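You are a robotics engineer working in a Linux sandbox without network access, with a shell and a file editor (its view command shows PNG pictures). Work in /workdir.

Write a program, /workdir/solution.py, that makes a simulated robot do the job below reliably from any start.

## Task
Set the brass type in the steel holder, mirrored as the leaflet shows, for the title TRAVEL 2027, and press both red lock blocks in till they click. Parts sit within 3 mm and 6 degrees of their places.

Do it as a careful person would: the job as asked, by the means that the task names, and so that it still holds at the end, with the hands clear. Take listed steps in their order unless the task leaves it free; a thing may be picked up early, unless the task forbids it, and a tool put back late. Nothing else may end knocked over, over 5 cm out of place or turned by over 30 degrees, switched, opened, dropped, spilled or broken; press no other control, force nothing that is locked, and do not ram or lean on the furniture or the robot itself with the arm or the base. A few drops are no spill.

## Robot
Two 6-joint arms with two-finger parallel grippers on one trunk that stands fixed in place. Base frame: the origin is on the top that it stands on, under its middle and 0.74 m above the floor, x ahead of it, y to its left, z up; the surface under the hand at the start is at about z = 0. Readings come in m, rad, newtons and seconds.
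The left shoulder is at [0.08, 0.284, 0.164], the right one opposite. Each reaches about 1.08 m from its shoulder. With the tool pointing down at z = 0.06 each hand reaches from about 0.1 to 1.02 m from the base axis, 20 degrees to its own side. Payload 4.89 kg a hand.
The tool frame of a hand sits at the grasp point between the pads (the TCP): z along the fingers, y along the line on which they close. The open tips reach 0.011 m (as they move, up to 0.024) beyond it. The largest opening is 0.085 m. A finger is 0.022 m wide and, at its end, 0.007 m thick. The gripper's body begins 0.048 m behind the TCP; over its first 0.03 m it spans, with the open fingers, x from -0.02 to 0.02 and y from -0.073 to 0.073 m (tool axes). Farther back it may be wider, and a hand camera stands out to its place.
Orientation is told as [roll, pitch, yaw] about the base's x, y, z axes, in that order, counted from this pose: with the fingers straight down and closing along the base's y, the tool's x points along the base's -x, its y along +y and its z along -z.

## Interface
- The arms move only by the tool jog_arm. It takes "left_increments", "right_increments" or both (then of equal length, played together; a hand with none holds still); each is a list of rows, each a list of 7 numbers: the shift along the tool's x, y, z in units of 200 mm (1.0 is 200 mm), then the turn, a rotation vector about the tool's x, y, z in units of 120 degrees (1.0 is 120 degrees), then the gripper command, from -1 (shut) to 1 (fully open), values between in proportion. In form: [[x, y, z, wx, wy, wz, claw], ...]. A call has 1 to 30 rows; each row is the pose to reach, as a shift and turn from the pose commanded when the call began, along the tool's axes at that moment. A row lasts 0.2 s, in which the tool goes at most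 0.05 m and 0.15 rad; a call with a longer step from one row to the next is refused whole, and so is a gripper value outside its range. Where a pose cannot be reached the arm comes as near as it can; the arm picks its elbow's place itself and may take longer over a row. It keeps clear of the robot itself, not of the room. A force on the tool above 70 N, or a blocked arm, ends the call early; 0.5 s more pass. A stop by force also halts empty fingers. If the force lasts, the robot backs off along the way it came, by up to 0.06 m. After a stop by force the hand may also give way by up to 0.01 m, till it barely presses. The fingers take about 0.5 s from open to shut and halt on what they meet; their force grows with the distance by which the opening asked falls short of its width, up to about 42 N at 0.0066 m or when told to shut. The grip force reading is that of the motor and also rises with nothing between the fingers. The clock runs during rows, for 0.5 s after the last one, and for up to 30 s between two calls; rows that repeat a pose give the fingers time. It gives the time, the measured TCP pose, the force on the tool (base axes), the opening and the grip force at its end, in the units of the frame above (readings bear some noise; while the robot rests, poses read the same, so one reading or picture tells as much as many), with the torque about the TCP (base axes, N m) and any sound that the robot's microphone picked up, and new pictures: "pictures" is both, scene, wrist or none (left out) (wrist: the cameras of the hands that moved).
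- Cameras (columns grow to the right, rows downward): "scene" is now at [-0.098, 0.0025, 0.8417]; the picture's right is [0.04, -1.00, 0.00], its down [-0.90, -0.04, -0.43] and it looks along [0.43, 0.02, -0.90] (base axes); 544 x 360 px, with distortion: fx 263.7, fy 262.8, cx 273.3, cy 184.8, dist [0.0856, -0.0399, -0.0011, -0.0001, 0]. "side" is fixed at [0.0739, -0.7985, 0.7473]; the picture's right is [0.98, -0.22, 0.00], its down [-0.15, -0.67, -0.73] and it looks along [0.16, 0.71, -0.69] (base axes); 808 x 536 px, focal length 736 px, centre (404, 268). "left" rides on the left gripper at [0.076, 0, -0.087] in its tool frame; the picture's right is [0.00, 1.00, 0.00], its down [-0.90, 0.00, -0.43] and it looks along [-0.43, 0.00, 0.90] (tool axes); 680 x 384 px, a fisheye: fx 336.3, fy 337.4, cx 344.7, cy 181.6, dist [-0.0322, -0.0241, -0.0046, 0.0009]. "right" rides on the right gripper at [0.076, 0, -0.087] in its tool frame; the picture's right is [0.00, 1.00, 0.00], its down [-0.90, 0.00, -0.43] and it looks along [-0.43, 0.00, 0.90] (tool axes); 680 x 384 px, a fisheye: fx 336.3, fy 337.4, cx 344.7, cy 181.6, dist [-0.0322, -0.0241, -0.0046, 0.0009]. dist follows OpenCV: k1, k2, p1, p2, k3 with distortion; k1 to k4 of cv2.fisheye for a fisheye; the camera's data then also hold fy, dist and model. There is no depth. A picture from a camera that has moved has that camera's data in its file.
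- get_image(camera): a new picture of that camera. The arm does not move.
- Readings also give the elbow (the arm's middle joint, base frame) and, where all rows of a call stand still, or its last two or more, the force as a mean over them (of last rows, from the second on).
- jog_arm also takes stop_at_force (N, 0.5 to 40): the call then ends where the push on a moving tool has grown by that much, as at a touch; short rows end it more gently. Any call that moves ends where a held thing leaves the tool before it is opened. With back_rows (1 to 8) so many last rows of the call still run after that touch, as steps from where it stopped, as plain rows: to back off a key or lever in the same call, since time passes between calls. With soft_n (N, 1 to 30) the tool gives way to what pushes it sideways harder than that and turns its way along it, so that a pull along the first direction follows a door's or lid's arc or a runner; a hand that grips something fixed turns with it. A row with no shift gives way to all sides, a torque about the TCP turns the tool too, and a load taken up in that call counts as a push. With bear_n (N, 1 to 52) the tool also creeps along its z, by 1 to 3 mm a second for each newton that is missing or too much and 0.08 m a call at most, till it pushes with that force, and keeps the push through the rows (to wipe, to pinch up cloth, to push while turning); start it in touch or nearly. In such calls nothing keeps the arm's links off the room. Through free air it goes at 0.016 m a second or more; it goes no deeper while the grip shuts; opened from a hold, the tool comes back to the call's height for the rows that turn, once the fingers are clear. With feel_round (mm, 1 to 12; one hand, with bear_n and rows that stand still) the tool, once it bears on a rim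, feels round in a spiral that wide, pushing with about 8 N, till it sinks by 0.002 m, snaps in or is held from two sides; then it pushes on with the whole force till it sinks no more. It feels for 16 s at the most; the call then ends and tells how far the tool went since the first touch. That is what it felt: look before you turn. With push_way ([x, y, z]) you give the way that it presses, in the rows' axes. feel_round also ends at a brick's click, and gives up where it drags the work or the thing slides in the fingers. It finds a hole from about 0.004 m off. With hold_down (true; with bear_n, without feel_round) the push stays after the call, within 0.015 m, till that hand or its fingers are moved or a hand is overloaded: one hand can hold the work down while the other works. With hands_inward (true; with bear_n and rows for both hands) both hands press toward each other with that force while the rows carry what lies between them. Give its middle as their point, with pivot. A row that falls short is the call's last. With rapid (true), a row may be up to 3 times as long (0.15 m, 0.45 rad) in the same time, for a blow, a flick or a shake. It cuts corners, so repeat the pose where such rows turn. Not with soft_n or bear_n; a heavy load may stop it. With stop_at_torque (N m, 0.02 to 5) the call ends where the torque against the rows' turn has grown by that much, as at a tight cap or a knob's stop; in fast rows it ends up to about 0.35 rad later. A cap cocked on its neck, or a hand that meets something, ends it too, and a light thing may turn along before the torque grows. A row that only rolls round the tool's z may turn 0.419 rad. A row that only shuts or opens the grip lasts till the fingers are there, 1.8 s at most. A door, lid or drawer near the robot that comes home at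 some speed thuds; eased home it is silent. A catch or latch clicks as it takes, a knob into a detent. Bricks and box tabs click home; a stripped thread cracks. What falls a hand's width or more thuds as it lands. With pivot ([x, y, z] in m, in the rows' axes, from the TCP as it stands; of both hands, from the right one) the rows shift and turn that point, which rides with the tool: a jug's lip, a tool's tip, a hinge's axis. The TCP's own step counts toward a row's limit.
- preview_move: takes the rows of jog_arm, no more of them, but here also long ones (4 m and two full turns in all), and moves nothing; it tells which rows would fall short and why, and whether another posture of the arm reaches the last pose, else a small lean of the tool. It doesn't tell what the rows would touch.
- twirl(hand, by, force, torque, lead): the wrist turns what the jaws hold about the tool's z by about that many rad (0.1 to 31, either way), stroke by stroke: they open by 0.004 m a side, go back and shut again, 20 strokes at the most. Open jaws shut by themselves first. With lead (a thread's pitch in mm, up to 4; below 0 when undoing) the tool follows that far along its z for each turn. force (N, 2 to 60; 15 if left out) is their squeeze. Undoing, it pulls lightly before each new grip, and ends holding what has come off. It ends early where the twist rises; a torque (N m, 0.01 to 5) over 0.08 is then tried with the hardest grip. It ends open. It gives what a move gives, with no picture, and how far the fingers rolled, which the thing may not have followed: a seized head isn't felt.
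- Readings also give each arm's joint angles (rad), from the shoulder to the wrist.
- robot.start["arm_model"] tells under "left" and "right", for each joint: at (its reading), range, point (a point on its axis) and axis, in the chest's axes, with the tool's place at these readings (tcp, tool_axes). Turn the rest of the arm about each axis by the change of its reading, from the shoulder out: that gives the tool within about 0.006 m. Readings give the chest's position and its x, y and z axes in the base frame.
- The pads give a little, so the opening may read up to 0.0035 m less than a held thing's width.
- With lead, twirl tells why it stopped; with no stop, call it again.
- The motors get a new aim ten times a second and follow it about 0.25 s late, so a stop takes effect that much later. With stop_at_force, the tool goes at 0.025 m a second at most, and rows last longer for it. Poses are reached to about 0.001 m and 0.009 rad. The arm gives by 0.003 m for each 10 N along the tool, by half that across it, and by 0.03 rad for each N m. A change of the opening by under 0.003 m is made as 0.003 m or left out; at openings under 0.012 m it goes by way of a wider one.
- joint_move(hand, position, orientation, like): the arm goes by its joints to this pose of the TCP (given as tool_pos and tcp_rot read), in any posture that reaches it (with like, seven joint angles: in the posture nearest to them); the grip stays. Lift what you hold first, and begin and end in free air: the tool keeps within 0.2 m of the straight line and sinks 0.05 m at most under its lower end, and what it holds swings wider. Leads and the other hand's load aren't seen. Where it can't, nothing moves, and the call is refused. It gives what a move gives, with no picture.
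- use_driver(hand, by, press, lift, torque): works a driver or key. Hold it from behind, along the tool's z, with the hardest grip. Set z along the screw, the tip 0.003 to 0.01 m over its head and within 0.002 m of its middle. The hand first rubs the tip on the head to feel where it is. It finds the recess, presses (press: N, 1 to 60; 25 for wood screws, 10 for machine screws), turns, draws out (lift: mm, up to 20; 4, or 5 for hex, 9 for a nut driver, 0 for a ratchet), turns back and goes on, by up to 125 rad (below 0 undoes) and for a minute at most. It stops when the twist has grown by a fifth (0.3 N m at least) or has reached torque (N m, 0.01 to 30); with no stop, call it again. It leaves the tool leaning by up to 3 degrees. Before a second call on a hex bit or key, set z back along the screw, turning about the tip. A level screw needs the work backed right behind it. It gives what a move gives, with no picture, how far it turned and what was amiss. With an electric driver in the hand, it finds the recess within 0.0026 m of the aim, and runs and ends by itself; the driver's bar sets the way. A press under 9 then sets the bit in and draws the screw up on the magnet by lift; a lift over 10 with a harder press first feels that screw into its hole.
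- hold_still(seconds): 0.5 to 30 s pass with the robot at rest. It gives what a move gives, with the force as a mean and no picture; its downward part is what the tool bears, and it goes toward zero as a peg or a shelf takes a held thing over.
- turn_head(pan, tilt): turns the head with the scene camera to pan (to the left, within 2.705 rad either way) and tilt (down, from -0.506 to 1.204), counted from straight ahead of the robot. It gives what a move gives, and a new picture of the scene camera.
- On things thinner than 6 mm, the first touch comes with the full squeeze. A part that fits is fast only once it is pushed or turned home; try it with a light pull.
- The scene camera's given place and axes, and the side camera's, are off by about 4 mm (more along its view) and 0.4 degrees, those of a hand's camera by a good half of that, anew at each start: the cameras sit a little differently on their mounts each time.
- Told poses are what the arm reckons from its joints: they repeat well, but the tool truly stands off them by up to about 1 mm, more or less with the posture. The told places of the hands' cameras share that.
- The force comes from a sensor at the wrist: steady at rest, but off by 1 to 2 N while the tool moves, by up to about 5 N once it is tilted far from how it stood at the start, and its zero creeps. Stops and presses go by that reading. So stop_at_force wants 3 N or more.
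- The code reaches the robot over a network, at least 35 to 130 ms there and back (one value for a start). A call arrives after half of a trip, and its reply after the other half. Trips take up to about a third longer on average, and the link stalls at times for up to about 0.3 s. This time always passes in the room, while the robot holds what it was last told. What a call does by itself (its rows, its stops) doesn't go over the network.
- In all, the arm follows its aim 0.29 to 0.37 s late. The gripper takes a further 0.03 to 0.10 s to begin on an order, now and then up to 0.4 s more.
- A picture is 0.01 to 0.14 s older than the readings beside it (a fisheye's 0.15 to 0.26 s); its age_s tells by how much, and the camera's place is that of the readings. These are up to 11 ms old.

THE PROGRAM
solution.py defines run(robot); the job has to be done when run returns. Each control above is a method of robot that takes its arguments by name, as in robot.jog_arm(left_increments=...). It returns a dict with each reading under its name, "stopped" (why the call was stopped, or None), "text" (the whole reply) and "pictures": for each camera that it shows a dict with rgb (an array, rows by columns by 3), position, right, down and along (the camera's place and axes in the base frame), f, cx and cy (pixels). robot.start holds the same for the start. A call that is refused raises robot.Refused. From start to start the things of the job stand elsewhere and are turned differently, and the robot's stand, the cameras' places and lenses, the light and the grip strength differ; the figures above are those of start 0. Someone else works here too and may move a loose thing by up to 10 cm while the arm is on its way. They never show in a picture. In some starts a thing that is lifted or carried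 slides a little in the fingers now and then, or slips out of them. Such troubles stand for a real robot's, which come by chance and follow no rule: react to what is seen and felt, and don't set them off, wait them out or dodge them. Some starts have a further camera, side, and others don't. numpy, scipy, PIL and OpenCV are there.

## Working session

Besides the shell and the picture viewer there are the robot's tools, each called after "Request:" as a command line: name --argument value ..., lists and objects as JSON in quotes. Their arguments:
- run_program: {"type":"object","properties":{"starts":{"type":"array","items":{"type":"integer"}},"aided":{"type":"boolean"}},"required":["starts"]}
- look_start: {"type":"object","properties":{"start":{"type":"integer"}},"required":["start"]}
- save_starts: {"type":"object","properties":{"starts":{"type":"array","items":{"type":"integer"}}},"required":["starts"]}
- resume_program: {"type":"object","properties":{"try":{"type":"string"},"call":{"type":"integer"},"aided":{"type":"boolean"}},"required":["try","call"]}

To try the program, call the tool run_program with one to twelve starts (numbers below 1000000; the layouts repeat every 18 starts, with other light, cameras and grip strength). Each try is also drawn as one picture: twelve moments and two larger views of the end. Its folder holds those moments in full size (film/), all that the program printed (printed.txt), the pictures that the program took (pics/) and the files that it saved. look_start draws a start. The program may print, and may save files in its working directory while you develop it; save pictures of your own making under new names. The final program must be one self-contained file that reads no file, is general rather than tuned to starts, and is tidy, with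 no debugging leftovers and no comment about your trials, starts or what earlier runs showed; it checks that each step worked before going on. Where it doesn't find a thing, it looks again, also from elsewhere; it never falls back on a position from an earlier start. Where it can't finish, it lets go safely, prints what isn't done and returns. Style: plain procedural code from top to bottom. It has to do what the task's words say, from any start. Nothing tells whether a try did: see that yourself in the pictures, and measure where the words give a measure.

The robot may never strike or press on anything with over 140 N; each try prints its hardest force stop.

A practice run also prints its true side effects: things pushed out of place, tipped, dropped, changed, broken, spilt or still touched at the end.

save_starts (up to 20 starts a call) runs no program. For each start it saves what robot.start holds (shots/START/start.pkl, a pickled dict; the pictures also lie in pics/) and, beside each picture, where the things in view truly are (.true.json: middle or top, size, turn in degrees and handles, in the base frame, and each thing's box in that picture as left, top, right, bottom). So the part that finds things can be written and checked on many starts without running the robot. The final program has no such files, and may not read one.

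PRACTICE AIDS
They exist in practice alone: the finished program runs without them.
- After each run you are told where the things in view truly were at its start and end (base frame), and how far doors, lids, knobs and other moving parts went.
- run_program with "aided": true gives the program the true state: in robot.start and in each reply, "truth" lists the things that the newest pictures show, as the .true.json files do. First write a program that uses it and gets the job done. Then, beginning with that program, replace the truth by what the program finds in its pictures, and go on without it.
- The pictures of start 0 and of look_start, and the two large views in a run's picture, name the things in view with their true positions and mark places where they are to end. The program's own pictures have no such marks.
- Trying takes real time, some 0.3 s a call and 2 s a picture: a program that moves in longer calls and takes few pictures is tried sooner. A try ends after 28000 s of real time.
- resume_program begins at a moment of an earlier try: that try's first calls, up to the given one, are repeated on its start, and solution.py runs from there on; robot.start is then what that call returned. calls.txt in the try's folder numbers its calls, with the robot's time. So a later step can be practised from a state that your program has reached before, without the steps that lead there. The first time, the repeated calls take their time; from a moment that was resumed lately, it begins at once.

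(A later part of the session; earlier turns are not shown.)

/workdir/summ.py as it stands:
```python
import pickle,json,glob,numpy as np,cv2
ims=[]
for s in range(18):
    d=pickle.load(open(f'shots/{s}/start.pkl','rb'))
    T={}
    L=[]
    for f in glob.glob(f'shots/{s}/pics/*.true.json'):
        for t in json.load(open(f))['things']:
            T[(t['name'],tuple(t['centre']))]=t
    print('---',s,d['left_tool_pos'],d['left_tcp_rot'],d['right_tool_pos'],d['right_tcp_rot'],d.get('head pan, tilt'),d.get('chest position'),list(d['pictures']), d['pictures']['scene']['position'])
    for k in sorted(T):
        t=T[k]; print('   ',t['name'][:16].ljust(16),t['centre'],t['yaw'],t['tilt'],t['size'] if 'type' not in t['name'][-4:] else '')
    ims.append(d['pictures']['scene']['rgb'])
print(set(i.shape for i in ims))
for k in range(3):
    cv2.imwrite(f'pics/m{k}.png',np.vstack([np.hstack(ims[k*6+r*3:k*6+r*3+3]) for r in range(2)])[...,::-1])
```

```bash
cd /workdir; sed -i "s/t\['yaw'\],t\['tilt'\],t\['size'\]/t.get('yaw'),t.get('tilt'),t.get('size')/" summ.py; python3 summ.py | sed -n '/--- 13/,$p'; cat shots/13/pics/*.true.json | grep -o '"name": "type leaflet[^}]*}'; cat shots/1/pics/*.true.json | grep -o '"name": "letter t[^}]*}'
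```

```text
--- 13 [0.5418, 0.1455, 0.2925] [0.0, 0.0, 0.0] [0.2835, -0.7356, 0.3198] [0.0, 0.002, 0.004] None [-0.0, 0.0001, 0.1641] ['scene', 'right', 'left', 'side'] [ 0.524  -0.157   1.1437]
    diamond type     [0.221, -0.326, 0.02] -90.0 0 
    diamond type     [0.221, 0.062, 0.02] -90.0 0 
    figure nought ty [0.185, 0.256, 0.012] 73.0 0 
    figure seven typ [0.159, -0.274, 0.02] -90.0 0 
    figure two type  [0.159, 0.114, 0.02] -90.0 0 
    figure two type  [0.221, -0.222, 0.02] -90.0 0 
    letter a type    [0.159, 0.166, 0.02] -90.0 0 
    letter e type    [0.221, 0.218, 0.02] -90.0 0 
    letter l type    [0.241, -0.429, 0.012] -60.0 0 
    letter r type    [0.174, -0.417, 0.012] 77.0 0 
    letter t type    [0.276, 0.137, 0.009] -175.0 90 
    letter v type    [0.221, -0.274, 0.02] -90.0 0 
    red lock block   [0.159, -0.378, 0.021] -90.0 0 [0.022, 0.025, 0.026]
    red lock block   [0.25, 0.26, 0.013] -69.0 0 [0.022, 0.025, 0.026]
    steel type holde [0.185, -0.081, 0.015] -20.0 0 [0.156, 0.144, 0.029]
    teal t-shirt     [0.433, -0.68, 0.03] None None None
--- 14 [0.5095, 0.5482, 0.3151] [0.002, 0.0, -0.004] [0.561, -0.0006, 0.2581] [0.0, 0.0, 0.0] [0.091, 1.22] [0.0002, 0.0, 0.164] ['scene', 'right', 'left', 'side'] [-0.1054  0.005   0.8359]
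    diamond type     [0.221, -0.276, 0.02] -90.0 0 
    diamond type     [0.239, 0.108, 0.02] -88.0 0 
    figure nought ty [0.121, 0.223, 0.012] 92.0 0 
    figure seven typ [0.159, -0.224, 0.02] -90.0 0 
    figure two type  [0.175, 0.157, 0.02] -88.0 0 
    figure two type  [0.221, -0.172, 0.02] -90.0 0 
    letter a type    [0.157, 0.318, 0.012] 42.0 0 
    letter e type    [0.232, 0.264, 0.02] -88.0 0 
    letter l type    [0.121, -0.262, 0.012] -13.0 0 
    letter r type    [0.221, -0.328, 0.02] -90.0 0 
    letter t type    [0.237, 0.16, 0.02] -88.0 0 
    letter v type    [0.221, -0.224, 0.02] -90.0 0 
    red lock block   [0.159, -0.328, 0.021] -90.0 0 [0.022, 0.025, 0.026]
    red lock block   [0.25, 0.312, 0.013] 160.0 0 [0.022, 0.025, 0.026]
    steel type holde [0.2, -0.03, 0.015] 170.0 0 [0.156, 0.144, 0.029]
    type leaflet     [0.423, -0.034, 0.133] -85.0 0 [0.42, 0.193, 0.265]
--- 15 [0.4583, 0.3811, 0.2701] [0.002, 0.0, -0.002] [0.5598, -0.0374, 0.2731] [0.0, 0.0, 0.0] [0.058, 1.091] [-0.0001, -0.0001, 0.164] ['scene', 'right', 'left', 'side'] [-0.0957  0.0037  0.8433]
    diamond type     [0.121, -0.151, 0.012] -173.0 0 
    diamond type     [0.221, 0.162, 0.02] -90.0 0 
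    figure nought ty [0.258, 0.257, 0.012] 3.0 0 
    figure seven typ [0.117, -0.194, 0.012] 93.0 0 
    figure two type  [0.159, 0.214, 0.02] -90.0 0 
    figure two type  [0.221, -0.122, 0.02] -90.0 0 
    letter a type    [0.159, 0.266, 0.02] -90.0 0 
    letter e type    [0.212, 0.364, 0.012] 152.0 0 
    letter l type    [0.143, -0.321, 0.012] 137.0 0 
    letter r type    [0.22, -0.319, 0.012] -117.0 0 
    letter t type    [0.221, 0.214, 0.02] -90.0 0 
    letter v type    [0.221, -0.174, 0.02] -90.0 0 
    red lock block   [0.159, -0.278, 0.021] -90.0 0 [0.022, 0.025, 0.026]
    red lock block   [0.159, 0.318, 0.021] -90.0 0 [0.022, 0.025, 0.026]
    steel type holde [0.208, 0.026, 0.015] 21.0 0 [0.156, 0.144, 0.029]
    type leaflet     [0.43, 0.022, 0.133] -89.0 0 [0.42, 0.193, 0.265]
--- 16 [0.5314, 0.5407, 0.304] [0.0, 0.0, 0.002] [0.3884, 0.0062, 0.342] [0.0, -0.002, 0.002] None [-0.0001, -0.0002, 0.164] ['scene', 'right', 'left', 'side'] [ 0.2373 -0.0499  1.1893]
    diamond type     [0.221, 0.162, 0.02] -90.0 0 
    diamond type     [0.266, -0.117, 0.012] -85.0 0 
    figure nought ty [0.221, 0.266, 0.02] -90.0 0 
    figure seven typ [0.159, -0.174, 0.02] -90.0 0 
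    figure two type  [0.159, 0.214, 0.02] -90.0 0 
    figure two type  [0.23, -0.331, 0.012] -123.0 0 
    letter a type    [0.159, 0.266, 0.02] -90.0 0 
    letter e type    [0.221, 0.318, 0.02] -90.0 0 
    letter l type    [0.145, -0.315, 0.012] 77.0 0 
    letter r type    [0.221, -0.278, 0.02] -90.0 0 
    letter t type    [0.221, 0.214, 0.02] -90.0 0 
    letter v type    [0.221, -0.174, 0.02] -90.0 0 
    red lock block   [0.159, -0.278, 0.021] -90.0 0 [0.022, 0.025, 0.026]
    red lock block   [0.225, 0.367, 0.013] -141.0 0 [0.022, 0.025, 0.026]
    steel type holde [0.212, 0.011, 0.015] -89.0 0 [0.156, 0.144, 0.029]
    type leaflet     [0.44, 0.005, 0.133] -79.0 0 [0.42, 0.193, 0.265]
--- 17 [0.5901, 0.4501, 0.3268] [0.0, 0.0, 0.0] [0.4747, 0.0031, 0.2884] [0.0, 0.0, 0.0] None [0.0002, 0.0001, 0.1641] ['scene', 'right', 'left', 'side'] [0.4523 0.3666 1.1162]
    diamond type     [0.15, 0.318, 0.012] -159.0 0 
    diamond type     [0.221, -0.276, 0.02] -90.0 0 
    figure nought ty [0.221, 0.216, 0.02] -90.0 0 
    figure seven typ [0.159, -0.224, 0.02] -90.0 0 
    figure two type  [0.159, 0.164, 0.02] -90.0 0 
    figure two type  [0.221, -0.172, 0.02] -90.0 0 
    letter a type    [0.159, 0.216, 0.02] -90.0 0 
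    letter e type    [0.221, 0.268, 0.02] -90.0 0 
    letter l type    [0.159, -0.276, 0.02] -90.0 0 
    letter r type    [0.159, -0.38, 0.012] -123.0 0 
    letter t type    [0.221, 0.164, 0.02] -90.0 0 
    letter v type    [0.112, -0.186, 0.012] -77.0 0 
    red lock block   [0.238, -0.377, 0.013] 28.0 0 [0.022, 0.025, 0.026]
    red lock block   [0.239, 0.309, 0.013] 170.0 0 [0.022, 0.025, 0.026]
    steel type holde [0.218, -0.041, 0.015] -86.0 0 [0.156, 0.144, 0.029]
    type leaflet     [0.432, -0.009, 0.133] -89.0 0 [0.42, 0.193, 0.265]
{(360, 544, 3)}
"name": "letter t type", "centre": [0.115, 0.131, 0.009], "size": [0.018, 0.025, 0.023], "yaw": -179.0, "tilt": 90, "foot_top_z": [0.0, 0.018], "box": [236, -157, 271, -138]}
"name": "letter t type", "centre": [0.115, 0.131, 0.009], "size": [0.018, 0.025, 0.023], "yaw": -179.0, "tilt": 90, "foot_top_z": [0.0, 0.018]}
"name": "letter t type", "centre": [0.115, 0.131, 0.009], "size": [0.018, 0.025, 0.023], "yaw": -179.0, "tilt": 90, "foot_top_z": [0.0, 0.018], "box": [231, 203, 239, 211]}
"name": "letter t type", "centre": [0.115, 0.131, 0.009], "size": [0.018, 0.025, 0.023], "yaw": -179.0, "tilt": 90, "foot_top_z": [0.0, 0.018], "box": [463, 418, 483, 441]}
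```

View /workdir/pics/m0.png

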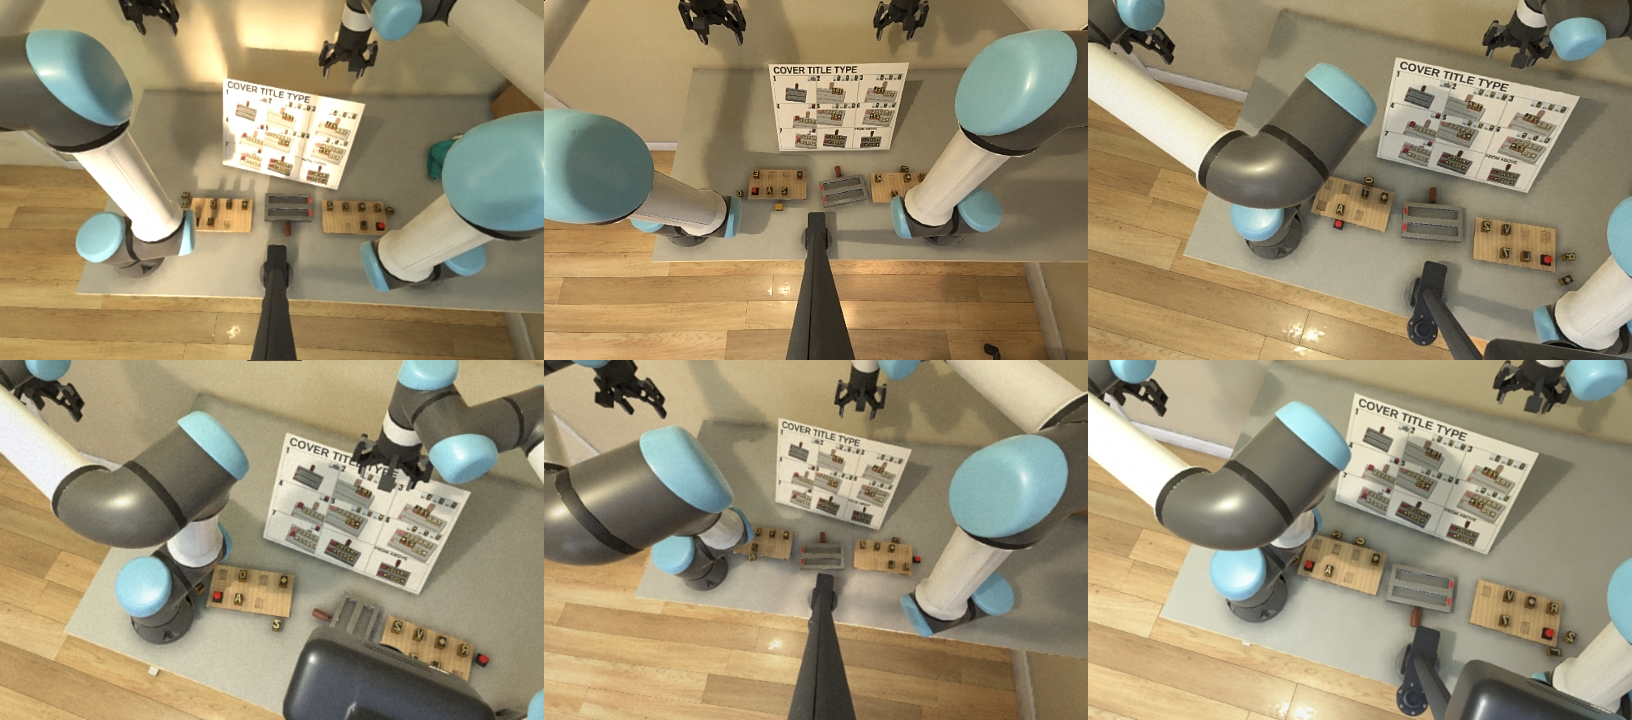

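View /workdir/pics/m1.png

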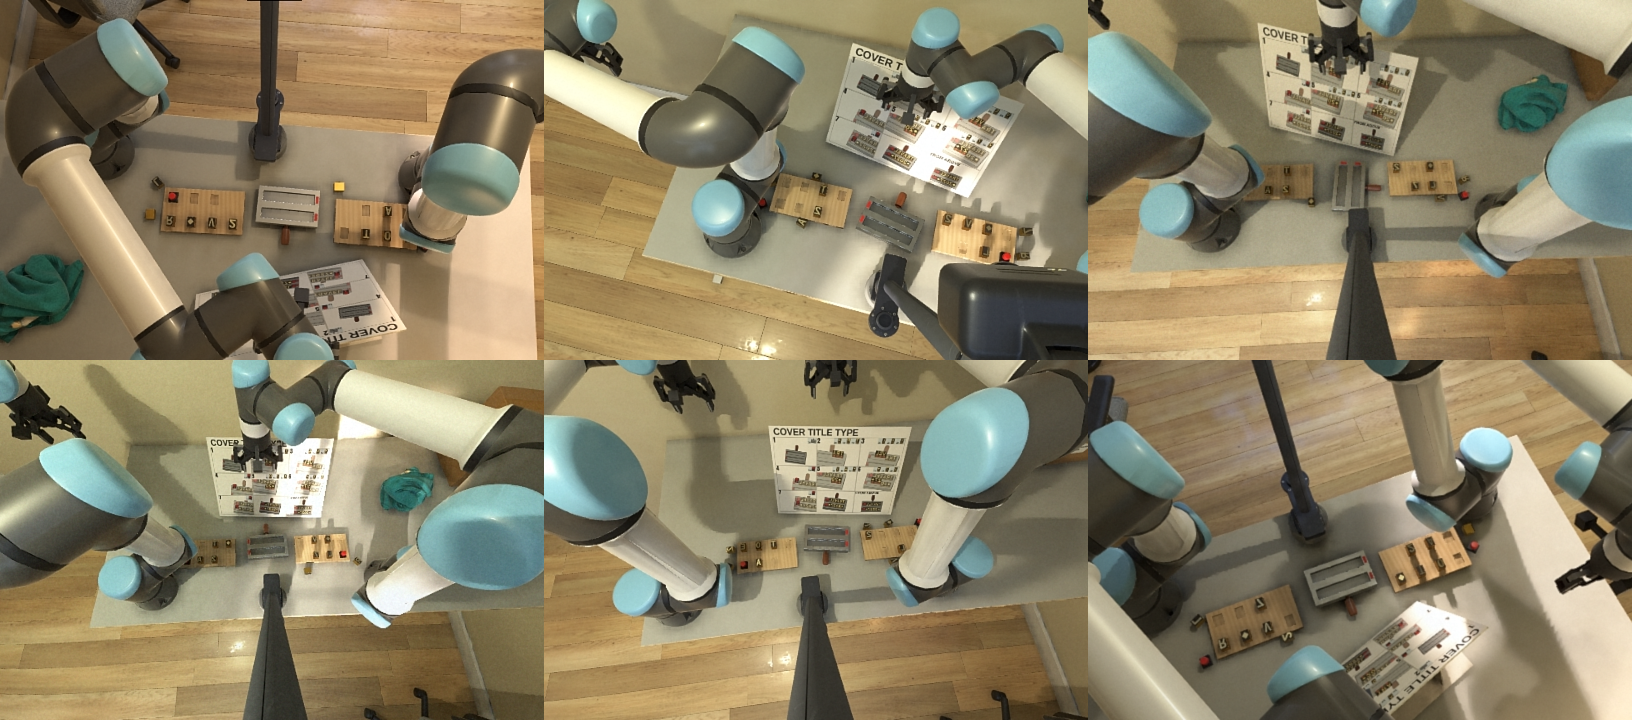

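View /workdir/pics/m2.png

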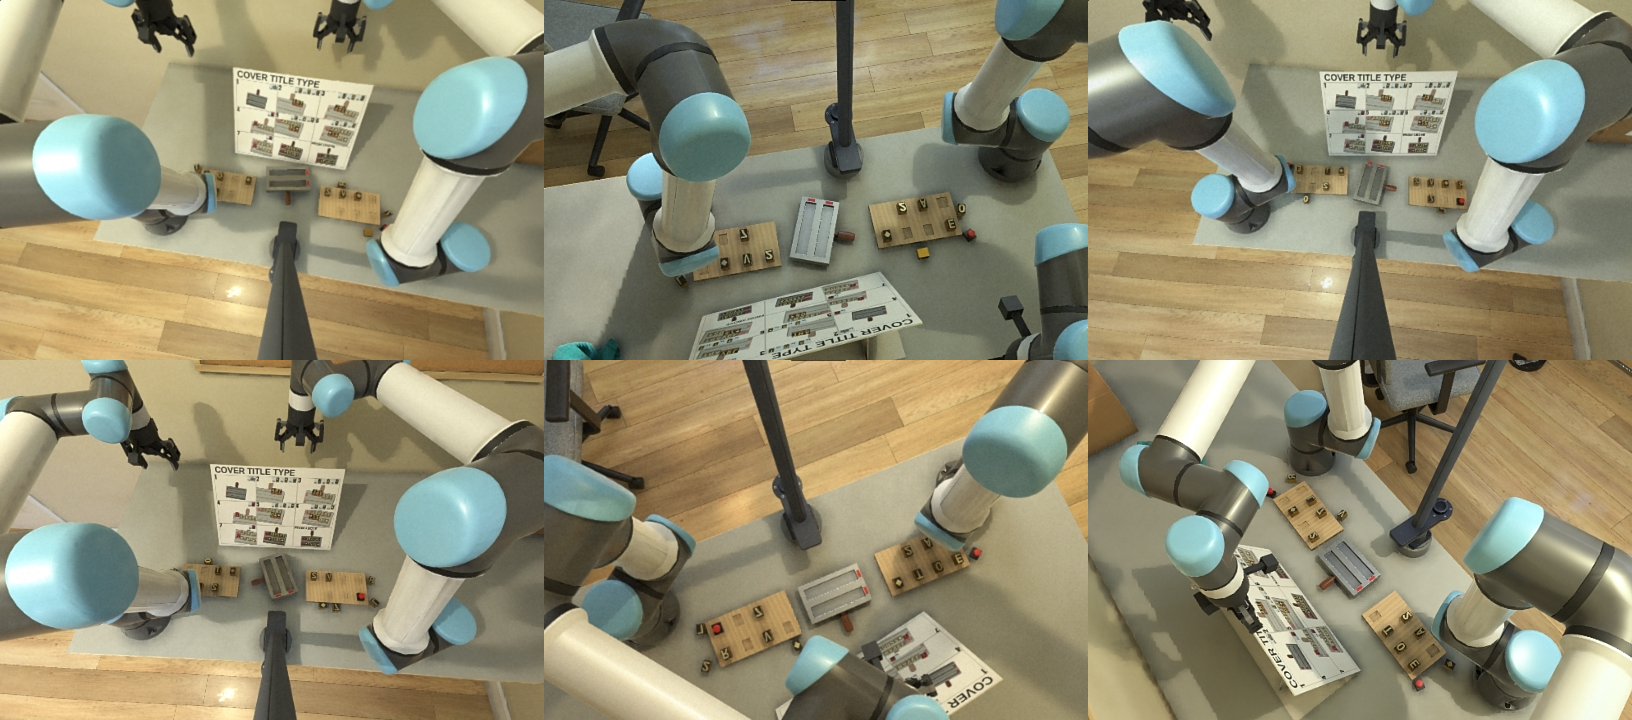

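```bash
cd /workdir; python3 -c "
import pickle,cv2,numpy as np
ims=[]
for s in range(18):
    d=pickle.load(open(f'shots/{s}/start.pkl','rb'))
    p=d['pictures']['side']; print(s,p['position'],p['along'],p['f'],p['rgb'].shape, d['pictures']['left']['f'],d['pictures']['left']['dist'],d['pictures']['right']['f'],d['pictures']['scene']['f'], d['left_joint angles'],d['right_joint angles'])
    ims.append(p['rgb'])
cv2.imwrite('pics/side.png',np.vstack([np.hstack([ims[1],ims[6]]),np.hstack([ims[9],ims[13]])])[...,::-1])
"
```

```text
0 [ 0.0739 -0.7985  0.7473] [ 0.1569  0.7112 -0.6852] 736.3 (536, 808, 3) 336.3 [-0.0322 -0.0241 -0.0046  0.0009] 336.3 263.7 [-0.148, 0.22, 0.0, 1.408, 1.628, 1.571, -0.148] [0.229, 0.072, 0.0, 1.653, 1.728, 1.569, 0.223]
1 [0.1185 0.4621 0.9449] [ 0.156  -0.5108 -0.8454] 665.1 (536, 808, 3) 336.3 [-0.0322 -0.0241 -0.0046  0.0009] 336.3 243.3 [0.068, -0.099, 0.0, 1.696, 1.597, 1.571, 0.068] [0.075, 0.175, 0.0, 1.595, 1.772, 1.571, 0.075]
2 [ 0.4673 -0.975   0.8608] [-0.2785  0.7172 -0.6388] 736.3 (536, 808, 3) 336.3 [-0.0322 -0.0241 -0.0046  0.0009] 336.3 436.9 [-1.225, -0.283, 0.0, 1.874, 1.593, 1.571, -1.225] [0.435, 0.304, 0.0, 1.443, 1.745, 1.571, 0.435]
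3 [ 0.2246 -0.635   1.2902] [-0.0733  0.4576 -0.8862] 736.3 (536, 808, 3) 336.3 [-0.0322 -0.0241 -0.0046  0.0009] 336.3 483.7 [-1.166, -0.201, 0.0, 1.862, 1.662, 1.571, -1.166] [0.682, 0.093, 0.0, 1.452, 1.546, 1.571, 0.682]
4 [ 0.3723 -0.496   0.8995] [-0.1667  0.5284 -0.8325] 568.7 (536, 808, 3) 336.3 [-0.0322 -0.0241 -0.0046  0.0009] 336.3 239.8 [-0.717, -0.321, 0.0, 1.904, 1.581, 1.571, -0.717] [0.443, 0.309, 0.0, 1.414, 1.724, 1.571, 0.443]
5 [ 0.3093 -0.7022  0.696 ] [-0.1402  0.709  -0.6911] 611.4 (536, 808, 3) 336.3 [-0.0322 -0.0241 -0.0046  0.0009] 336.3 471.5 [-1.175, -0.23, 0.0, 1.955, 1.724, 1.571, -1.175] [0.408, 0.262, 0.0, 1.398, 1.66, 1.569, 0.408]
6 [ 0.1281 -0.8235  0.4743] [-0.0309  0.9129 -0.4071] 702.0 (536, 808, 3) 336.3 [-0.0322 -0.0241 -0.0046  0.0009] 336.3 483.7 [-1.292, -0.185, 0.0, 1.941, 1.759, 1.571, -1.288] [0.695, 0.356, 0.0, 1.244, 1.599, 1.571, 0.695]
7 [-0.5642 -0.2576  0.8076] [ 0.7022  0.3736 -0.6061] 736.3 (536, 808, 3) 336.3 [-0.0322 -0.0241 -0.0046  0.0009] 336.3 454.8 [-1.278, -0.148, 0.0, 1.937, 1.787, 1.571, -1.276] [0.744, 0.194, 0.0, 1.616, 1.812, 1.571, 0.744]
8 [ 0.2633 -0.0412  1.1713] [-0.1109  0.0649 -0.9917] 736.3 (536, 808, 3) 336.3 [-0.0322 -0.0241 -0.0046  0.0009] 336.3 281.7 [-0.717, -0.262, 0.0, 1.778, 1.518, 1.571, -0.717] [0.693, 0.126, 0.0, 1.651, 1.777, 1.571, 0.695]
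9 [ 0.3171 -0.0269  1.5196] [-0.1079  0.0497 -0.9929] 736.3 (536, 808, 3) 336.3 [-0.0322 -0.0241 -0.0046  0.0009] 336.3 224.1 [-0.707, -0.239, 0.0, 1.836, 1.597, 1.571, -0.707] [0.689, 0.126, 0.0, 1.679, 1.805, 1.571, 0.689]
10 [0.3505 0.8243 1.1291] [-0.1389 -0.6385 -0.757 ] 736.3 (536, 808, 3) 336.3 [-0.0322 -0.0241 -0.0046  0.0009] 336.3 250.1 [-0.01, 0.119, 0.0, 1.674, 1.791, 1.571, -0.01] [0.302, 0.25, 0.0, 1.443, 1.693, 1.571, 0.302]
11 [ 0.1629 -0.9154  0.4909] [ 4.000e-04  9.168e-01 -3.995e-01] 709.3 (536, 808, 3) 336.3 [-0.0322 -0.0241 -0.0046  0.0009] 336.3 470.9 [-0.436, -0.401, 0.0, 2.107, 1.703, 1.571, -0.438] [0.443, 0.3, 0.0, 1.243, 1.543, 1.571, 0.443]
12 [ 0.3031 -0.7661  0.6592] [-0.0977  0.759  -0.6437] 609.0 (536, 808, 3) 336.3 [-0.0322 -0.0241 -0.0046  0.0009] 336.3 243.2 [-0.26, -0.279, 0.0, 1.864, 1.585, 1.571, -0.26] [0.365, 0.396, 0.0, 1.321, 1.716, 1.571, 0.365]
13 [-0.2028  0.1762  0.9999] [ 0.3813 -0.1696 -0.9088] 598.0 (536, 808, 3) 336.3 [-0.0322 -0.0241 -0.0046  0.0009] 336.3 483.7 [0.274, 0.117, 0.0, 1.585, 1.702, 1.571, 0.274] [-1.307, -0.309, 0.0, 1.897, 1.59, 1.573, -1.312]
14 [ 0.5475 -0.3803  0.9921] [-0.3939  0.3797 -0.837 ] 649.2 (536, 808, 3) 336.3 [-0.0322 -0.0241 -0.0046  0.0009] 336.3 234.4 [-0.567, -0.101, 0.0, 1.749, 1.648, 1.573, -0.571] [0.49, 0.367, 0.0, 1.36, 1.726, 1.571, 0.49]
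15 [ 0.6133 -0.6895  0.6527] [-0.5365  0.6227 -0.5697] 736.3 (536, 808, 3) 336.3 [-0.0322 -0.0241 -0.0046  0.0009] 336.3 251.1 [-0.243, -0.26, 0.0, 1.991, 1.731, 1.573, -0.244] [0.438, 0.302, 0.0, 1.408, 1.71, 1.571, 0.438]
16 [ 0.0137 -0.833   0.5485] [ 0.1207  0.8763 -0.4664] 655.3 (536, 808, 3) 336.3 [-0.0322 -0.0241 -0.0046  0.0009] 336.3 483.7 [-0.529, -0.051, 0.0, 1.73, 1.679, 1.571, -0.529] [0.663, 0.068, 0.0, 1.513, 1.583, 1.571, 0.661]
17 [-0.1134  0.0816  1.1278] [ 0.3522 -0.0014 -0.9359] 570.3 (536, 808, 3) 336.3 [-0.0322 -0.0241 -0.0046  0.0009] 336.3 442.3 [-0.312, 0.052, 0.0, 1.567, 1.62, 1.571, -0.312] [0.567, 0.209, 0.0, 1.489, 1.696, 1.571, 0.567]
```

View /workdir/pics/side.png

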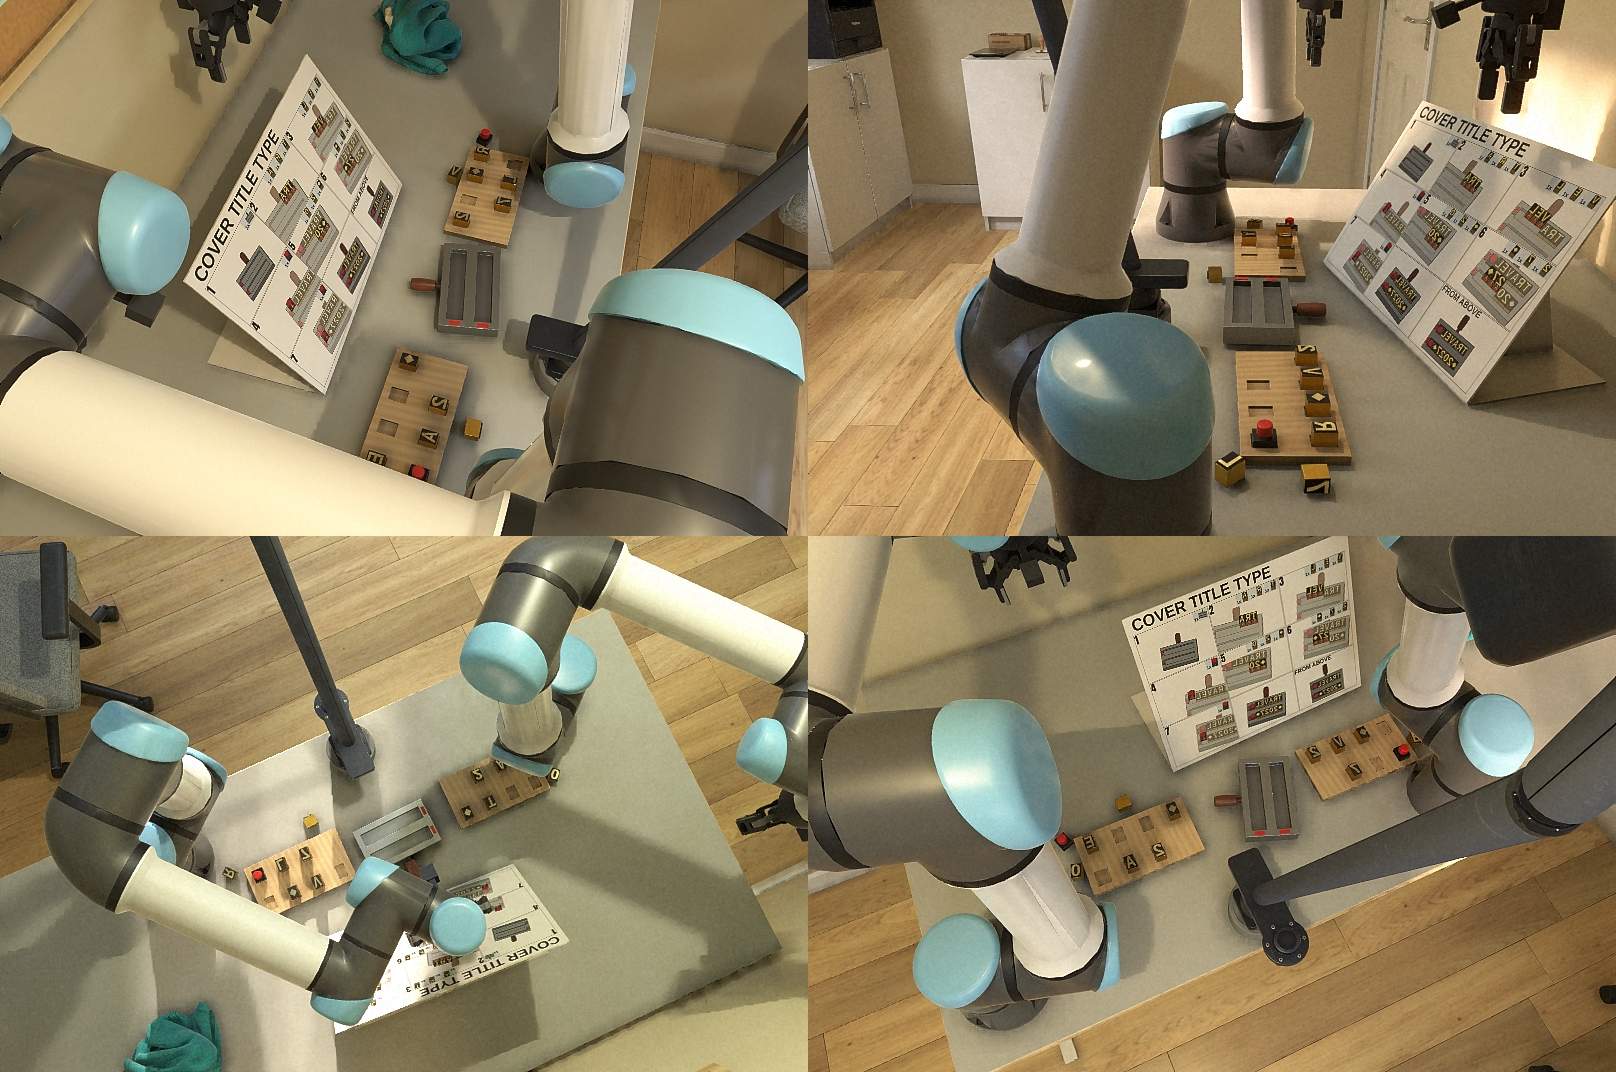

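```bash
cd /workdir; mkdir -p dev; cat > dev/base0.py <<'E'
import numpy as np, cv2, pickle, os, sys
from scipy.spatial.transform import Rotation as Rot
R0=np.diag([-1.,1.,-1.])
def rot(rpy): return Rot.from_euler('xyz',rpy).as_matrix()@R0
S={}
LOG=[]
def note(r):
    S['r']=r
    return r
def pose(h):
    r=S['r']; return np.array(r[h+'_tool_pos']),rot(r[h+'_tcp_rot'])
def move(h,p,R,grip=None,step=0.04,astep=0.14,**kw):
    robot=S['robot']
    if grip is not None: S[h+'g']=grip
    g=S.get(h+'g',0.085)/0.085*2-1
    p0,Ra=pose(h)
    d=Ra.T@(np.array(p)-p0); w=Rot.from_matrix(Ra.T@R).as_rotvec()
    n=max(1,int(np.ceil(max(np.linalg.norm(d)/step,np.linalg.norm(w)/astep))))
    rows=[[*(d*k/n/0.2),*(w*k/n/np.radians(120)),g] for k in range(1,n+1)]
    rows=[[float(x) for x in r] for r in rows]
    r=note(robot.jog_arm(**{h+'_increments':rows},**kw))
    p1,R1=pose(h)
    print(h,'err',np.round((p1-p)*1000,1),np.round(Rot.from_matrix(R1@R.T).as_rotvec(),4),r['stopped'],r[h+'_joint angles'],r['clock'])
    return r
def snap(cam,name):
    r=note(S['robot'].get_image(camera=cam))
    pickle.dump(r,open(name+'.pkl','wb'))
    return r
E
cat dev/base0.py > solution.py; cat >> solution.py <<'E'
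def run(robot):
    S['robot']=robot; note(robot.start)
    print(os.getcwd(), os.path.exists('/workdir/dev'), dir(robot))
    h='right'
    move(h,[0.5,-0.17,0.36],rot([0,0,0]))
    move(h,[0.3,-0.1,0.36],rot([0,0,0]))
    for i,(y,x,z) in enumerate([(-0.02,0.28,0.28),(-0.12,0.31,0.22),(-0.02,0.33,0.22),(0.09,0.35,0.22),(0.09,0.32,0.16),(-0.02,0.30,0.15),(-0.12,0.27,0.15)]):
        move(h,[x,y,z],rot([0,-0.55,-0.2]))
        r=snap(h,f'leaf{i}')
    print(r['text'])
    move(h,[0.25,-0.03,0.16],rot([0,0,0])); snap(h,'a0')
    move(h,[0.22,-0.03,0.08],rot([0,0.0,0])); snap(h,'a1')
    move(h,[0.22,-0.25,0.12],rot([0,0.0,0])); snap(h,'a2')
    r=move(h,[0.22,-0.25,0.07],rot([0,0.0,0]));print(r['text']); snap(h,'a3')
    move(h,[0.22,-0.25,0.2],rot([0,0.0,0]))
E
```

```text
(no output)
```

Request:
run_program --starts '[0]' --aided true

```text
start 0: the program crashed; ended at 5 s after 4 calls; force stops 0; side effects: none; picture: runs/002_start0/film.png
truly, at the start (base frame, m): steel type holder middle [0.195, -0.033, 0.015], turned 91.0 degrees; letter t type middle [0.221, 0.164, 0.02], turned -90.0 degrees; letter r type middle [0.228, -0.327, 0.02], turned -90.0 degrees; letter a type middle [0.159, 0.216, 0.02], turned -90.0 degrees; letter v type middle [0.228, -0.223, 0.02], turned -90.0 degrees; letter e type middle [0.254, 0.317, 0.012], turned -179.0 degrees; letter l type middle [0.166, -0.275, 0.02], turned -90.0 degrees; diamond type middle [0.228, -0.275, 0.02], turned -90.0 degrees; figure two type middle [0.217, 0.31, 0.012], turned 75.0 degrees; figure nought type middle [0.221, 0.216, 0.02], turned -90.0 degrees; figure two type middle [0.228, -0.171, 0.02], turned -90.0 degrees; figure seven type middle [0.222, -0.368, 0.012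], turned 160.0 degrees; diamond type middle [0.221, 0.112, 0.02], turned -90.0 degrees; red lock block middle [0.159, 0.268, 0.021], turned -90.0 degrees; red lock block middle [0.166, -0.327, 0.021], turned -90.0 degrees; type leaflet middle [0.435, -0.018, 0.133], turned -102.0 degrees
truly, at the end (base frame, m): steel type holder middle [0.195, -0.033, 0.015], turned 91.0 degrees; letter t type middle [0.221, 0.164, 0.02], turned -90.0 degrees; letter r type middle [0.228, -0.327, 0.02], turned -90.0 degrees; letter a type middle [0.159, 0.216, 0.02], turned -90.0 degrees; letter v type middle [0.228, -0.223, 0.02], turned -90.0 degrees; letter e type middle [0.254, 0.317, 0.012], turned -179.0 degrees; letter l type middle [0.166, -0.275, 0.02], turned -90.0 degrees; diamond type middle [0.228, -0.275, 0.02], turned -90.0 degrees; figure two type middle [0.217, 0.31, 0.012], turned 75.0 degrees; figure nought type middle [0.221, 0.216, 0.02], turned -90.0 degrees; figure two type middle [0.228, -0.171, 0.02], turned -90.0 degrees; figure seven type middle [0.222, -0.368, 0.012], turned 160.0 degrees; diamond type middle [0.221, 0.112, 0.02], turned -90.0 degrees; red lock block middle [0.159, 0.268, 0.021], turned -90.0 degrees; red lock block middle [0.166, -0.327, 0.021], turned -90.0 degrees; type leaflet middle [0.435, -0.018, 0.133], turned -102.0 degrees
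/workdir/runs/002_start0 True ['Refused', '__class__', '__delattr__', '__dict__', '__dir__', '__doc__', '__eq__', '__firstlineno__', '__format__', '__ge__', '__getattr__', '__getattribute__', '__getstate__', '__gt__', '__hash__', '__init__', '__init_subclass__', '__le__', '__lt__', '__module__', '__ne__', '__new__', '__reduce__', '__reduce_ex__', '__repr__', '__setattr__', '__sizeof__', '__static_attributes__', '__str__', '__subclasshook__', '__weakref__', '_answer', '_n', 'start']
right err [-0.1 -0.1  0.1] [ 0.002 -0.003  0.003] None [0.248, -0.012, 0.0, 1.55, 1.543, 1.571, 0.244] 1.4
right err [-0.2  0.2  0.6] [-0.     0.002  0.004] None [0.586, -0.271, 0.0, 1.766, 1.494, 1.571, 0.583] 3.4
right err [ 1.   0.  -0.2] [-0.0055  0.0031 -0.0027] None [1.035, -0.131, 0.0, 2.007, 2.07, 2.087, 1.183] 5.2
Traceback (most recent call last):
  File "solution.py", line 36, in run
    move(h,[x,y,z],rot([0,-0.55,-0.2]))
    ~~~~^^^^^^^^^^^^^^^^^^^^^^^^^^^^^^^
  File "solution.py", line 16, in move
    p0,Ra=pose(h)
          ~~~~^^^
  File "solution.py", line 11, in pose
    r=S['r']; return np.array(r[h+'_tool_pos']),rot(r[h+'_tcp_rot'])
                              ~^^^^^^^^^^^^^^^
KeyError: 'right_tool_pos'
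```

```bash
cd /workdir; ls -R runs/002_start0 | head -40; cat runs/002_start0/calls.txt; python3 -c "
import pickle
d=pickle.load(open('runs/002_start0/leaf0.pkl','rb'))
print({k:v for k,v in d.items() if k!='pictures'})
print({k:v for k,v in d['pictures']['right'].items() if k!='rgb'})
"
sed -i "s/    S\['r'\]=r$/    S['r']={**S.get('r',{}),**r}/; s/pickle.dump(r,/pickle.dump(S['r'],/" dev/base0.py solution.py
```

```text
runs/002_start0:
calls.txt
film
film.png
leaf0.pkl
pics
printed.txt
solution.py

runs/002_start0/film:
00_0s.png
01_0s.png
02_0s.png
03_5s.png
04_5s.png
05_5s.png
06_5s.png
07_5s.png
08_5s.png
09_5s.png
10_5s.png
11_5s.png

runs/002_start0/pics:
000_left.json
000_left.png
000_right.json
000_right.png
000_scene.json
000_scene.png
000_side.json
000_side.png
005_right.json
005_right.png
1 1.4 s jog_arm
2 3.4 s jog_arm
3 5.2 s jog_arm
4 5.3 s get_image
{'stopped': None, 'text': 'taken', 'taken': '', 'truth': [{'name': 'steel type holder', 'centre': [0.195, -0.033, 0.015], 'size': [0.156, 0.144, 0.029], 'yaw': 91.0, 'tilt': 0, 'foot_top_z': [0.0, 0.029]}, {'name': 'letter t type', 'centre': [0.221, 0.164, 0.02], 'size': [0.018, 0.025, 0.023], 'yaw': -90.0, 'tilt': 0, 'foot_top_z': [0.008, 0.031]}, {'name': 'letter r type', 'centre': [0.228, -0.327, 0.02], 'size': [0.018, 0.025, 0.023], 'yaw': -90.0, 'tilt': 0, 'foot_top_z': [0.008, 0.031]}, {'name': 'letter a type', 'centre': [0.159, 0.216, 0.02], 'size': [0.018, 0.025, 0.023], 'yaw': -90.0, 'tilt': 0, 'foot_top_z': [0.008, 0.031]}, {'name': 'letter v type', 'centre': [0.228, -0.223, 0.02], 'size': [0.018, 0.025, 0.023], 'yaw': -90.0, 'tilt': 0, 'foot_top_z': [0.008, 0.031]}, {'name': 'letter e type', 'centre': [0.254, 0.317, 0.012], 'size': [0.018, 0.025, 0.023], 'yaw': -179.0, 'tilt': 0, 'foot_top_z':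 [0.0, 0.023]}, {'name': 'letter l type', 'centre': [0.166, -0.275, 0.02], 'size': [0.018, 0.025, 0.023], 'yaw': -90.0, 'tilt': 0, 'foot_top_z': [0.008, 0.031]}, {'name': 'diamond type', 'centre': [0.228, -0.275, 0.02], 'size': [0.018, 0.025, 0.023], 'yaw': -90.0, 'tilt': 0, 'foot_top_z': [0.008, 0.031]}, {'name': 'figure two type', 'centre': [0.217, 0.31, 0.012], 'size': [0.018, 0.025, 0.023], 'yaw': 75.0, 'tilt': 0, 'foot_top_z': [0.0, 0.023]}, {'name': 'figure nought type', 'centre': [0.221, 0.216, 0.02], 'size': [0.018, 0.025, 0.023], 'yaw': -90.0, 'tilt': 0, 'foot_top_z': [0.008, 0.031]}, {'name': 'figure two type', 'centre': [0.228, -0.171, 0.02], 'size': [0.018, 0.025, 0.023], 'yaw': -90.0, 'tilt': 0, 'foot_top_z': [0.008, 0.031]}, {'name': 'figure seven type', 'centre': [0.222, -0.368, 0.012], 'size': [0.018, 0.025, 0.023], 'yaw': 160.0, 'tilt': 0, 'foot_top_z': [0.0, 0.023]}, {'name': 'diamond type', 'centre': [0.221, 0.112, 0.02], 'size': [0.018, 0.025, 0.023], 'yaw': -90.0, 'tilt': 0, 'foot_top_z': [0.008, 0.031]}, {'name': 'red lock block', 'centre': [0.159, 0.268, 0.021], 'size': [0.022, 0.025, 0.026], 'yaw': -90.0, 'tilt': 0, 'foot_top_z': [0.008, 0.034]}, {'name': 'red lock block', 'centre': [0.166, -0.327, 0.021], 'size': [0.022, 0.025, 0.026], 'yaw': -90.0, 'tilt': 0, 'foot_top_z': [0.008, 0.034]}, {'name': 'type leaflet', 'centre': [0.435, -0.018, 0.133], 'size': [0.42, 0.193, 0.265], 'yaw': -102.0, 'tilt': 0, 'foot_top_z': [0.0, 0.265]}]}
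{'position': array([0.1735, 0.002 , 0.314 ]), 'right': array([ 0.1994,  0.9799, -0.0056]), 'down': array([ 0.5366, -0.1044,  0.8373]), 'along': array([ 0.82  , -0.17  , -0.5466]), 'f': 336.3, 'cx': 344.7, 'cy': 181.6, 'fy': 337.4, 'dist': array([-0.0322, -0.0241, -0.0046,  0.0009]), 'model': 'fisheye', 'age_s': 0.191}
```

Request:
run_program --starts '[0]' --aided true

```text
start 0: the program ran to its end; ended at 23 s after 25 calls; force stops 0; side effects: none; picture: runs/003_start0/film.png
truly, at the start (base frame, m): steel type holder middle [0.195, -0.033, 0.015], turned 91.0 degrees; letter t type middle [0.221, 0.164, 0.02], turned -90.0 degrees; letter r type middle [0.228, -0.327, 0.02], turned -90.0 degrees; letter a type middle [0.159, 0.216, 0.02], turned -90.0 degrees; letter v type middle [0.228, -0.223, 0.02], turned -90.0 degrees; letter e type middle [0.254, 0.317, 0.012], turned -179.0 degrees; letter l type middle [0.166, -0.275, 0.02], turned -90.0 degrees; diamond type middle [0.228, -0.275, 0.02], turned -90.0 degrees; figure two type middle [0.217, 0.31, 0.012], turned 75.0 degrees; figure nought type middle [0.221, 0.216, 0.02], turned -90.0 degrees; figure two type middle [0.228, -0.171, 0.02], turned -90.0 degrees; figure seven type middle [0.222, -0.368, 0.012], turned 160.0 degrees; diamond type middle [0.221, 0.112, 0.02], turned -90.0 degrees; red lock block middle [0.159, 0.268, 0.021], turned -90.0 degrees; red lock block middle [0.166, -0.327, 0.021], turned -90.0 degrees; type leaflet middle [0.435, -0.018, 0.133], turned -102.0 degrees
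truly, at the end (base frame, m): steel type holder middle [0.195, -0.033, 0.015], turned 91.0 degrees; letter t type middle [0.221, 0.164, 0.02], turned -90.0 degrees; letter r type middle [0.228, -0.327, 0.02], turned -90.0 degrees; letter a type middle [0.159, 0.216, 0.02], turned -90.0 degrees; letter v type middle [0.228, -0.223, 0.02], turned -90.0 degrees; letter e type middle [0.254, 0.317, 0.012], turned -179.0 degrees; letter l type middle [0.166, -0.275, 0.02], turned -90.0 degrees; diamond type middle [0.228, -0.275, 0.02], turned -90.0 degrees; figure two type middle [0.217, 0.31, 0.012], turned 75.0 degrees; figure nought type middle [0.221, 0.216, 0.02], turned -90.0 degrees; figure two type middle [0.228, -0.171, 0.02], turned -90.0 degrees; figure seven type middle [0.222, -0.368, 0.012], turned 160.0 degrees; diamond type middle [0.221, 0.112, 0.02], turned -90.0 degrees; red lock block middle [0.159, 0.268, 0.021], turned -90.0 degrees; red lock block middle [0.166, -0.327, 0.021], turned -90.0 degrees; right type case middle [0.197, -0.249, 0.006], turned -90.0 degrees
e__', '__new__', '__reduce__', '__reduce_ex__', '__repr__', '__setattr__', '__sizeof__', '__static_attributes__', '__str__', '__subclasshook__', '__weakref__', '_answer', '_n', 'start']
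right err [-0.4  0.3 -0.3] [ 0.002 -0.003  0.003] None [0.25, -0.012, 0.0, 1.552, 1.543, 1.571, 0.244] 1.4
right err [ 0.4 -0.3  0.8] [-0.002  0.004 -0.003] None [0.585, -0.269, 0.0, 1.763, 1.491, 1.571, 0.588] 3.5
right err [-0.1  0.1 -0.3] [-0.0002 -0.001   0.003 ] None [1.037, -0.134, 0.0, 2.014, 2.079, 2.089, 1.182] 5.2
right err [0.1 0.1 0.8] [ 0.0029 -0.0026  0.0031] None [0.806, -0.298, 0.0, 2.332, 2.356, 2.026, 0.929] 7.0
right err [ 0.   0.  -1.2] [-0.0025  0.0005 -0.0036] None [0.939, -0.024, 0.0, 2.096, 2.318, 2.068, 1.08] 8.5
right err [0.6 0.1 0.3] [-0.0017  0.0003 -0.007 ] None [1.028, 0.225, 0.0, 1.798, 2.22, 2.087, 1.182] 10.0
right err [-0.2 -0.5 -0.2] [-0.    -0.     0.003] None [1.077, 0.274, 0.0, 1.908, 2.36, 2.094, 1.225] 11.4
right err [ 0.6  0.  -0.1] [ 0.0033 -0.0007  0.0051] None [0.993, 0.054, 0.0, 2.224, 2.506, 2.075, 1.131] 12.9
right err [-0.5  0.6  0.6] [-0.0021 -0.0016 -0.    ] None [0.906, -0.213, 0.0, 2.473, 2.527, 2.058, 1.04] 14.4
taken
right err [ 0.5 -0.7  0.6] [-0.002  0.002  0.   ] None [0.801, -0.077, 0.0, 2.138, 2.059, 1.571, 0.801] 16.4
right err [-0.4  0.8 -0.5] [-0.002  0.003  0.   ] None [0.86, 0.033, 0.0, 2.286, 2.316, 1.571, 0.86] 17.9
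right err [-0.4  0.3 -1.1] [0.005 0.    0.   ] None [0.199, -0.73, 0.0, 2.611, 1.883, 1.566, 0.199] 20.1
right err [ 0.3 -0.7  0.2] [0.    0.001 0.   ] None [0.199, -0.623, 0.0, 2.719, 2.094, 1.569, 0.199] 21.5
clock: 21.5
left_tool_pos: [0.6578, 0.3737, 0.3141]
left_tcp_rot: [0.0, 0.0, 0.0]
left_wrist_force: [0.1, 0.1, -0.1]
left_wrist_torque: [-0.02, 0.01, 0.0]
left_width: 0.085
left_grip_force: 0.0
left_joint angles: [-0.148, 0.22, 0.0, 1.408, 1.628, 1.571, -0.148]
left_elbow: [0.1531, 0.427, 0.5788]
right_tool_pos: [0.2203, -0.2507, 0.0702]
right_tcp_rot: [0.0, 0.001, 0.0]
right_wrist_force: [-0.4, 0.2, 0.0]
right_wrist_torque: [-0.02, -0.03, 0.02]
right_width: 0.085
right_grip_force: 0.0
right_joint angles: [0.199, -0.623, 0.0, 2.719, 2.094, 1.569, 0.199]
right_elbow: [-0.185, -0.4619, 0.509]
right joints allow a turn about the tool's z of: [2.793, -3.142]
chest position: [0.0, -0.0001, 0.1639]
chest axes: [[1.0, 0.0, 0.0], [0.0, 1.0, 0.0], [0.0, 0.0, 1.0]]
head pan, tilt: [0.04, 1.122]
right err [-0.5  0.3 -0.3] [0.002 0.    0.   ] None [0.204, -0.787, 0.0, 2.416, 1.628, 1.569, 0.204] 23.2
```

```bash
cd /workdir; cat > dev/show.py <<'E'
import pickle,cv2,sys,numpy as np
def load(f,cam=None):
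    d=pickle.load(open(f,'rb')); P=d['pictures']
    return P[cam or list(P)[0]]
if __name__=='__main__':
    out=sys.argv[1]; cols=int(sys.argv[2]); sc=float(sys.argv[3])
    ims=[]
    for f in sys.argv[4:]:
        im=load(f)['rgb'][::-1,::-1,::-1] if f.endswith('pkl') else cv2.imread(f)[::-1,::-1]
        ims.append(cv2.resize(im,None,fx=sc,fy=sc,interpolation=cv2.INTER_CUBIC))
    while len(ims)%cols: ims.append(ims[0]*0)
    cv2.imwrite(out,np.vstack([np.hstack(ims[i:i+cols]) for i in range(0,len(ims),cols)]))
E
R=runs/003_start0; python3 dev/show.py pics/v1.png 2 1.3 $R/leaf[0-3].pkl;python3 dev/show.py pics/v2.png 2 1.3 $R/leaf[4-6].pkl; python3 dev/show.py pics/v3.png 2 1.3 $R/a?.pkl
```

```text
(no output)
```

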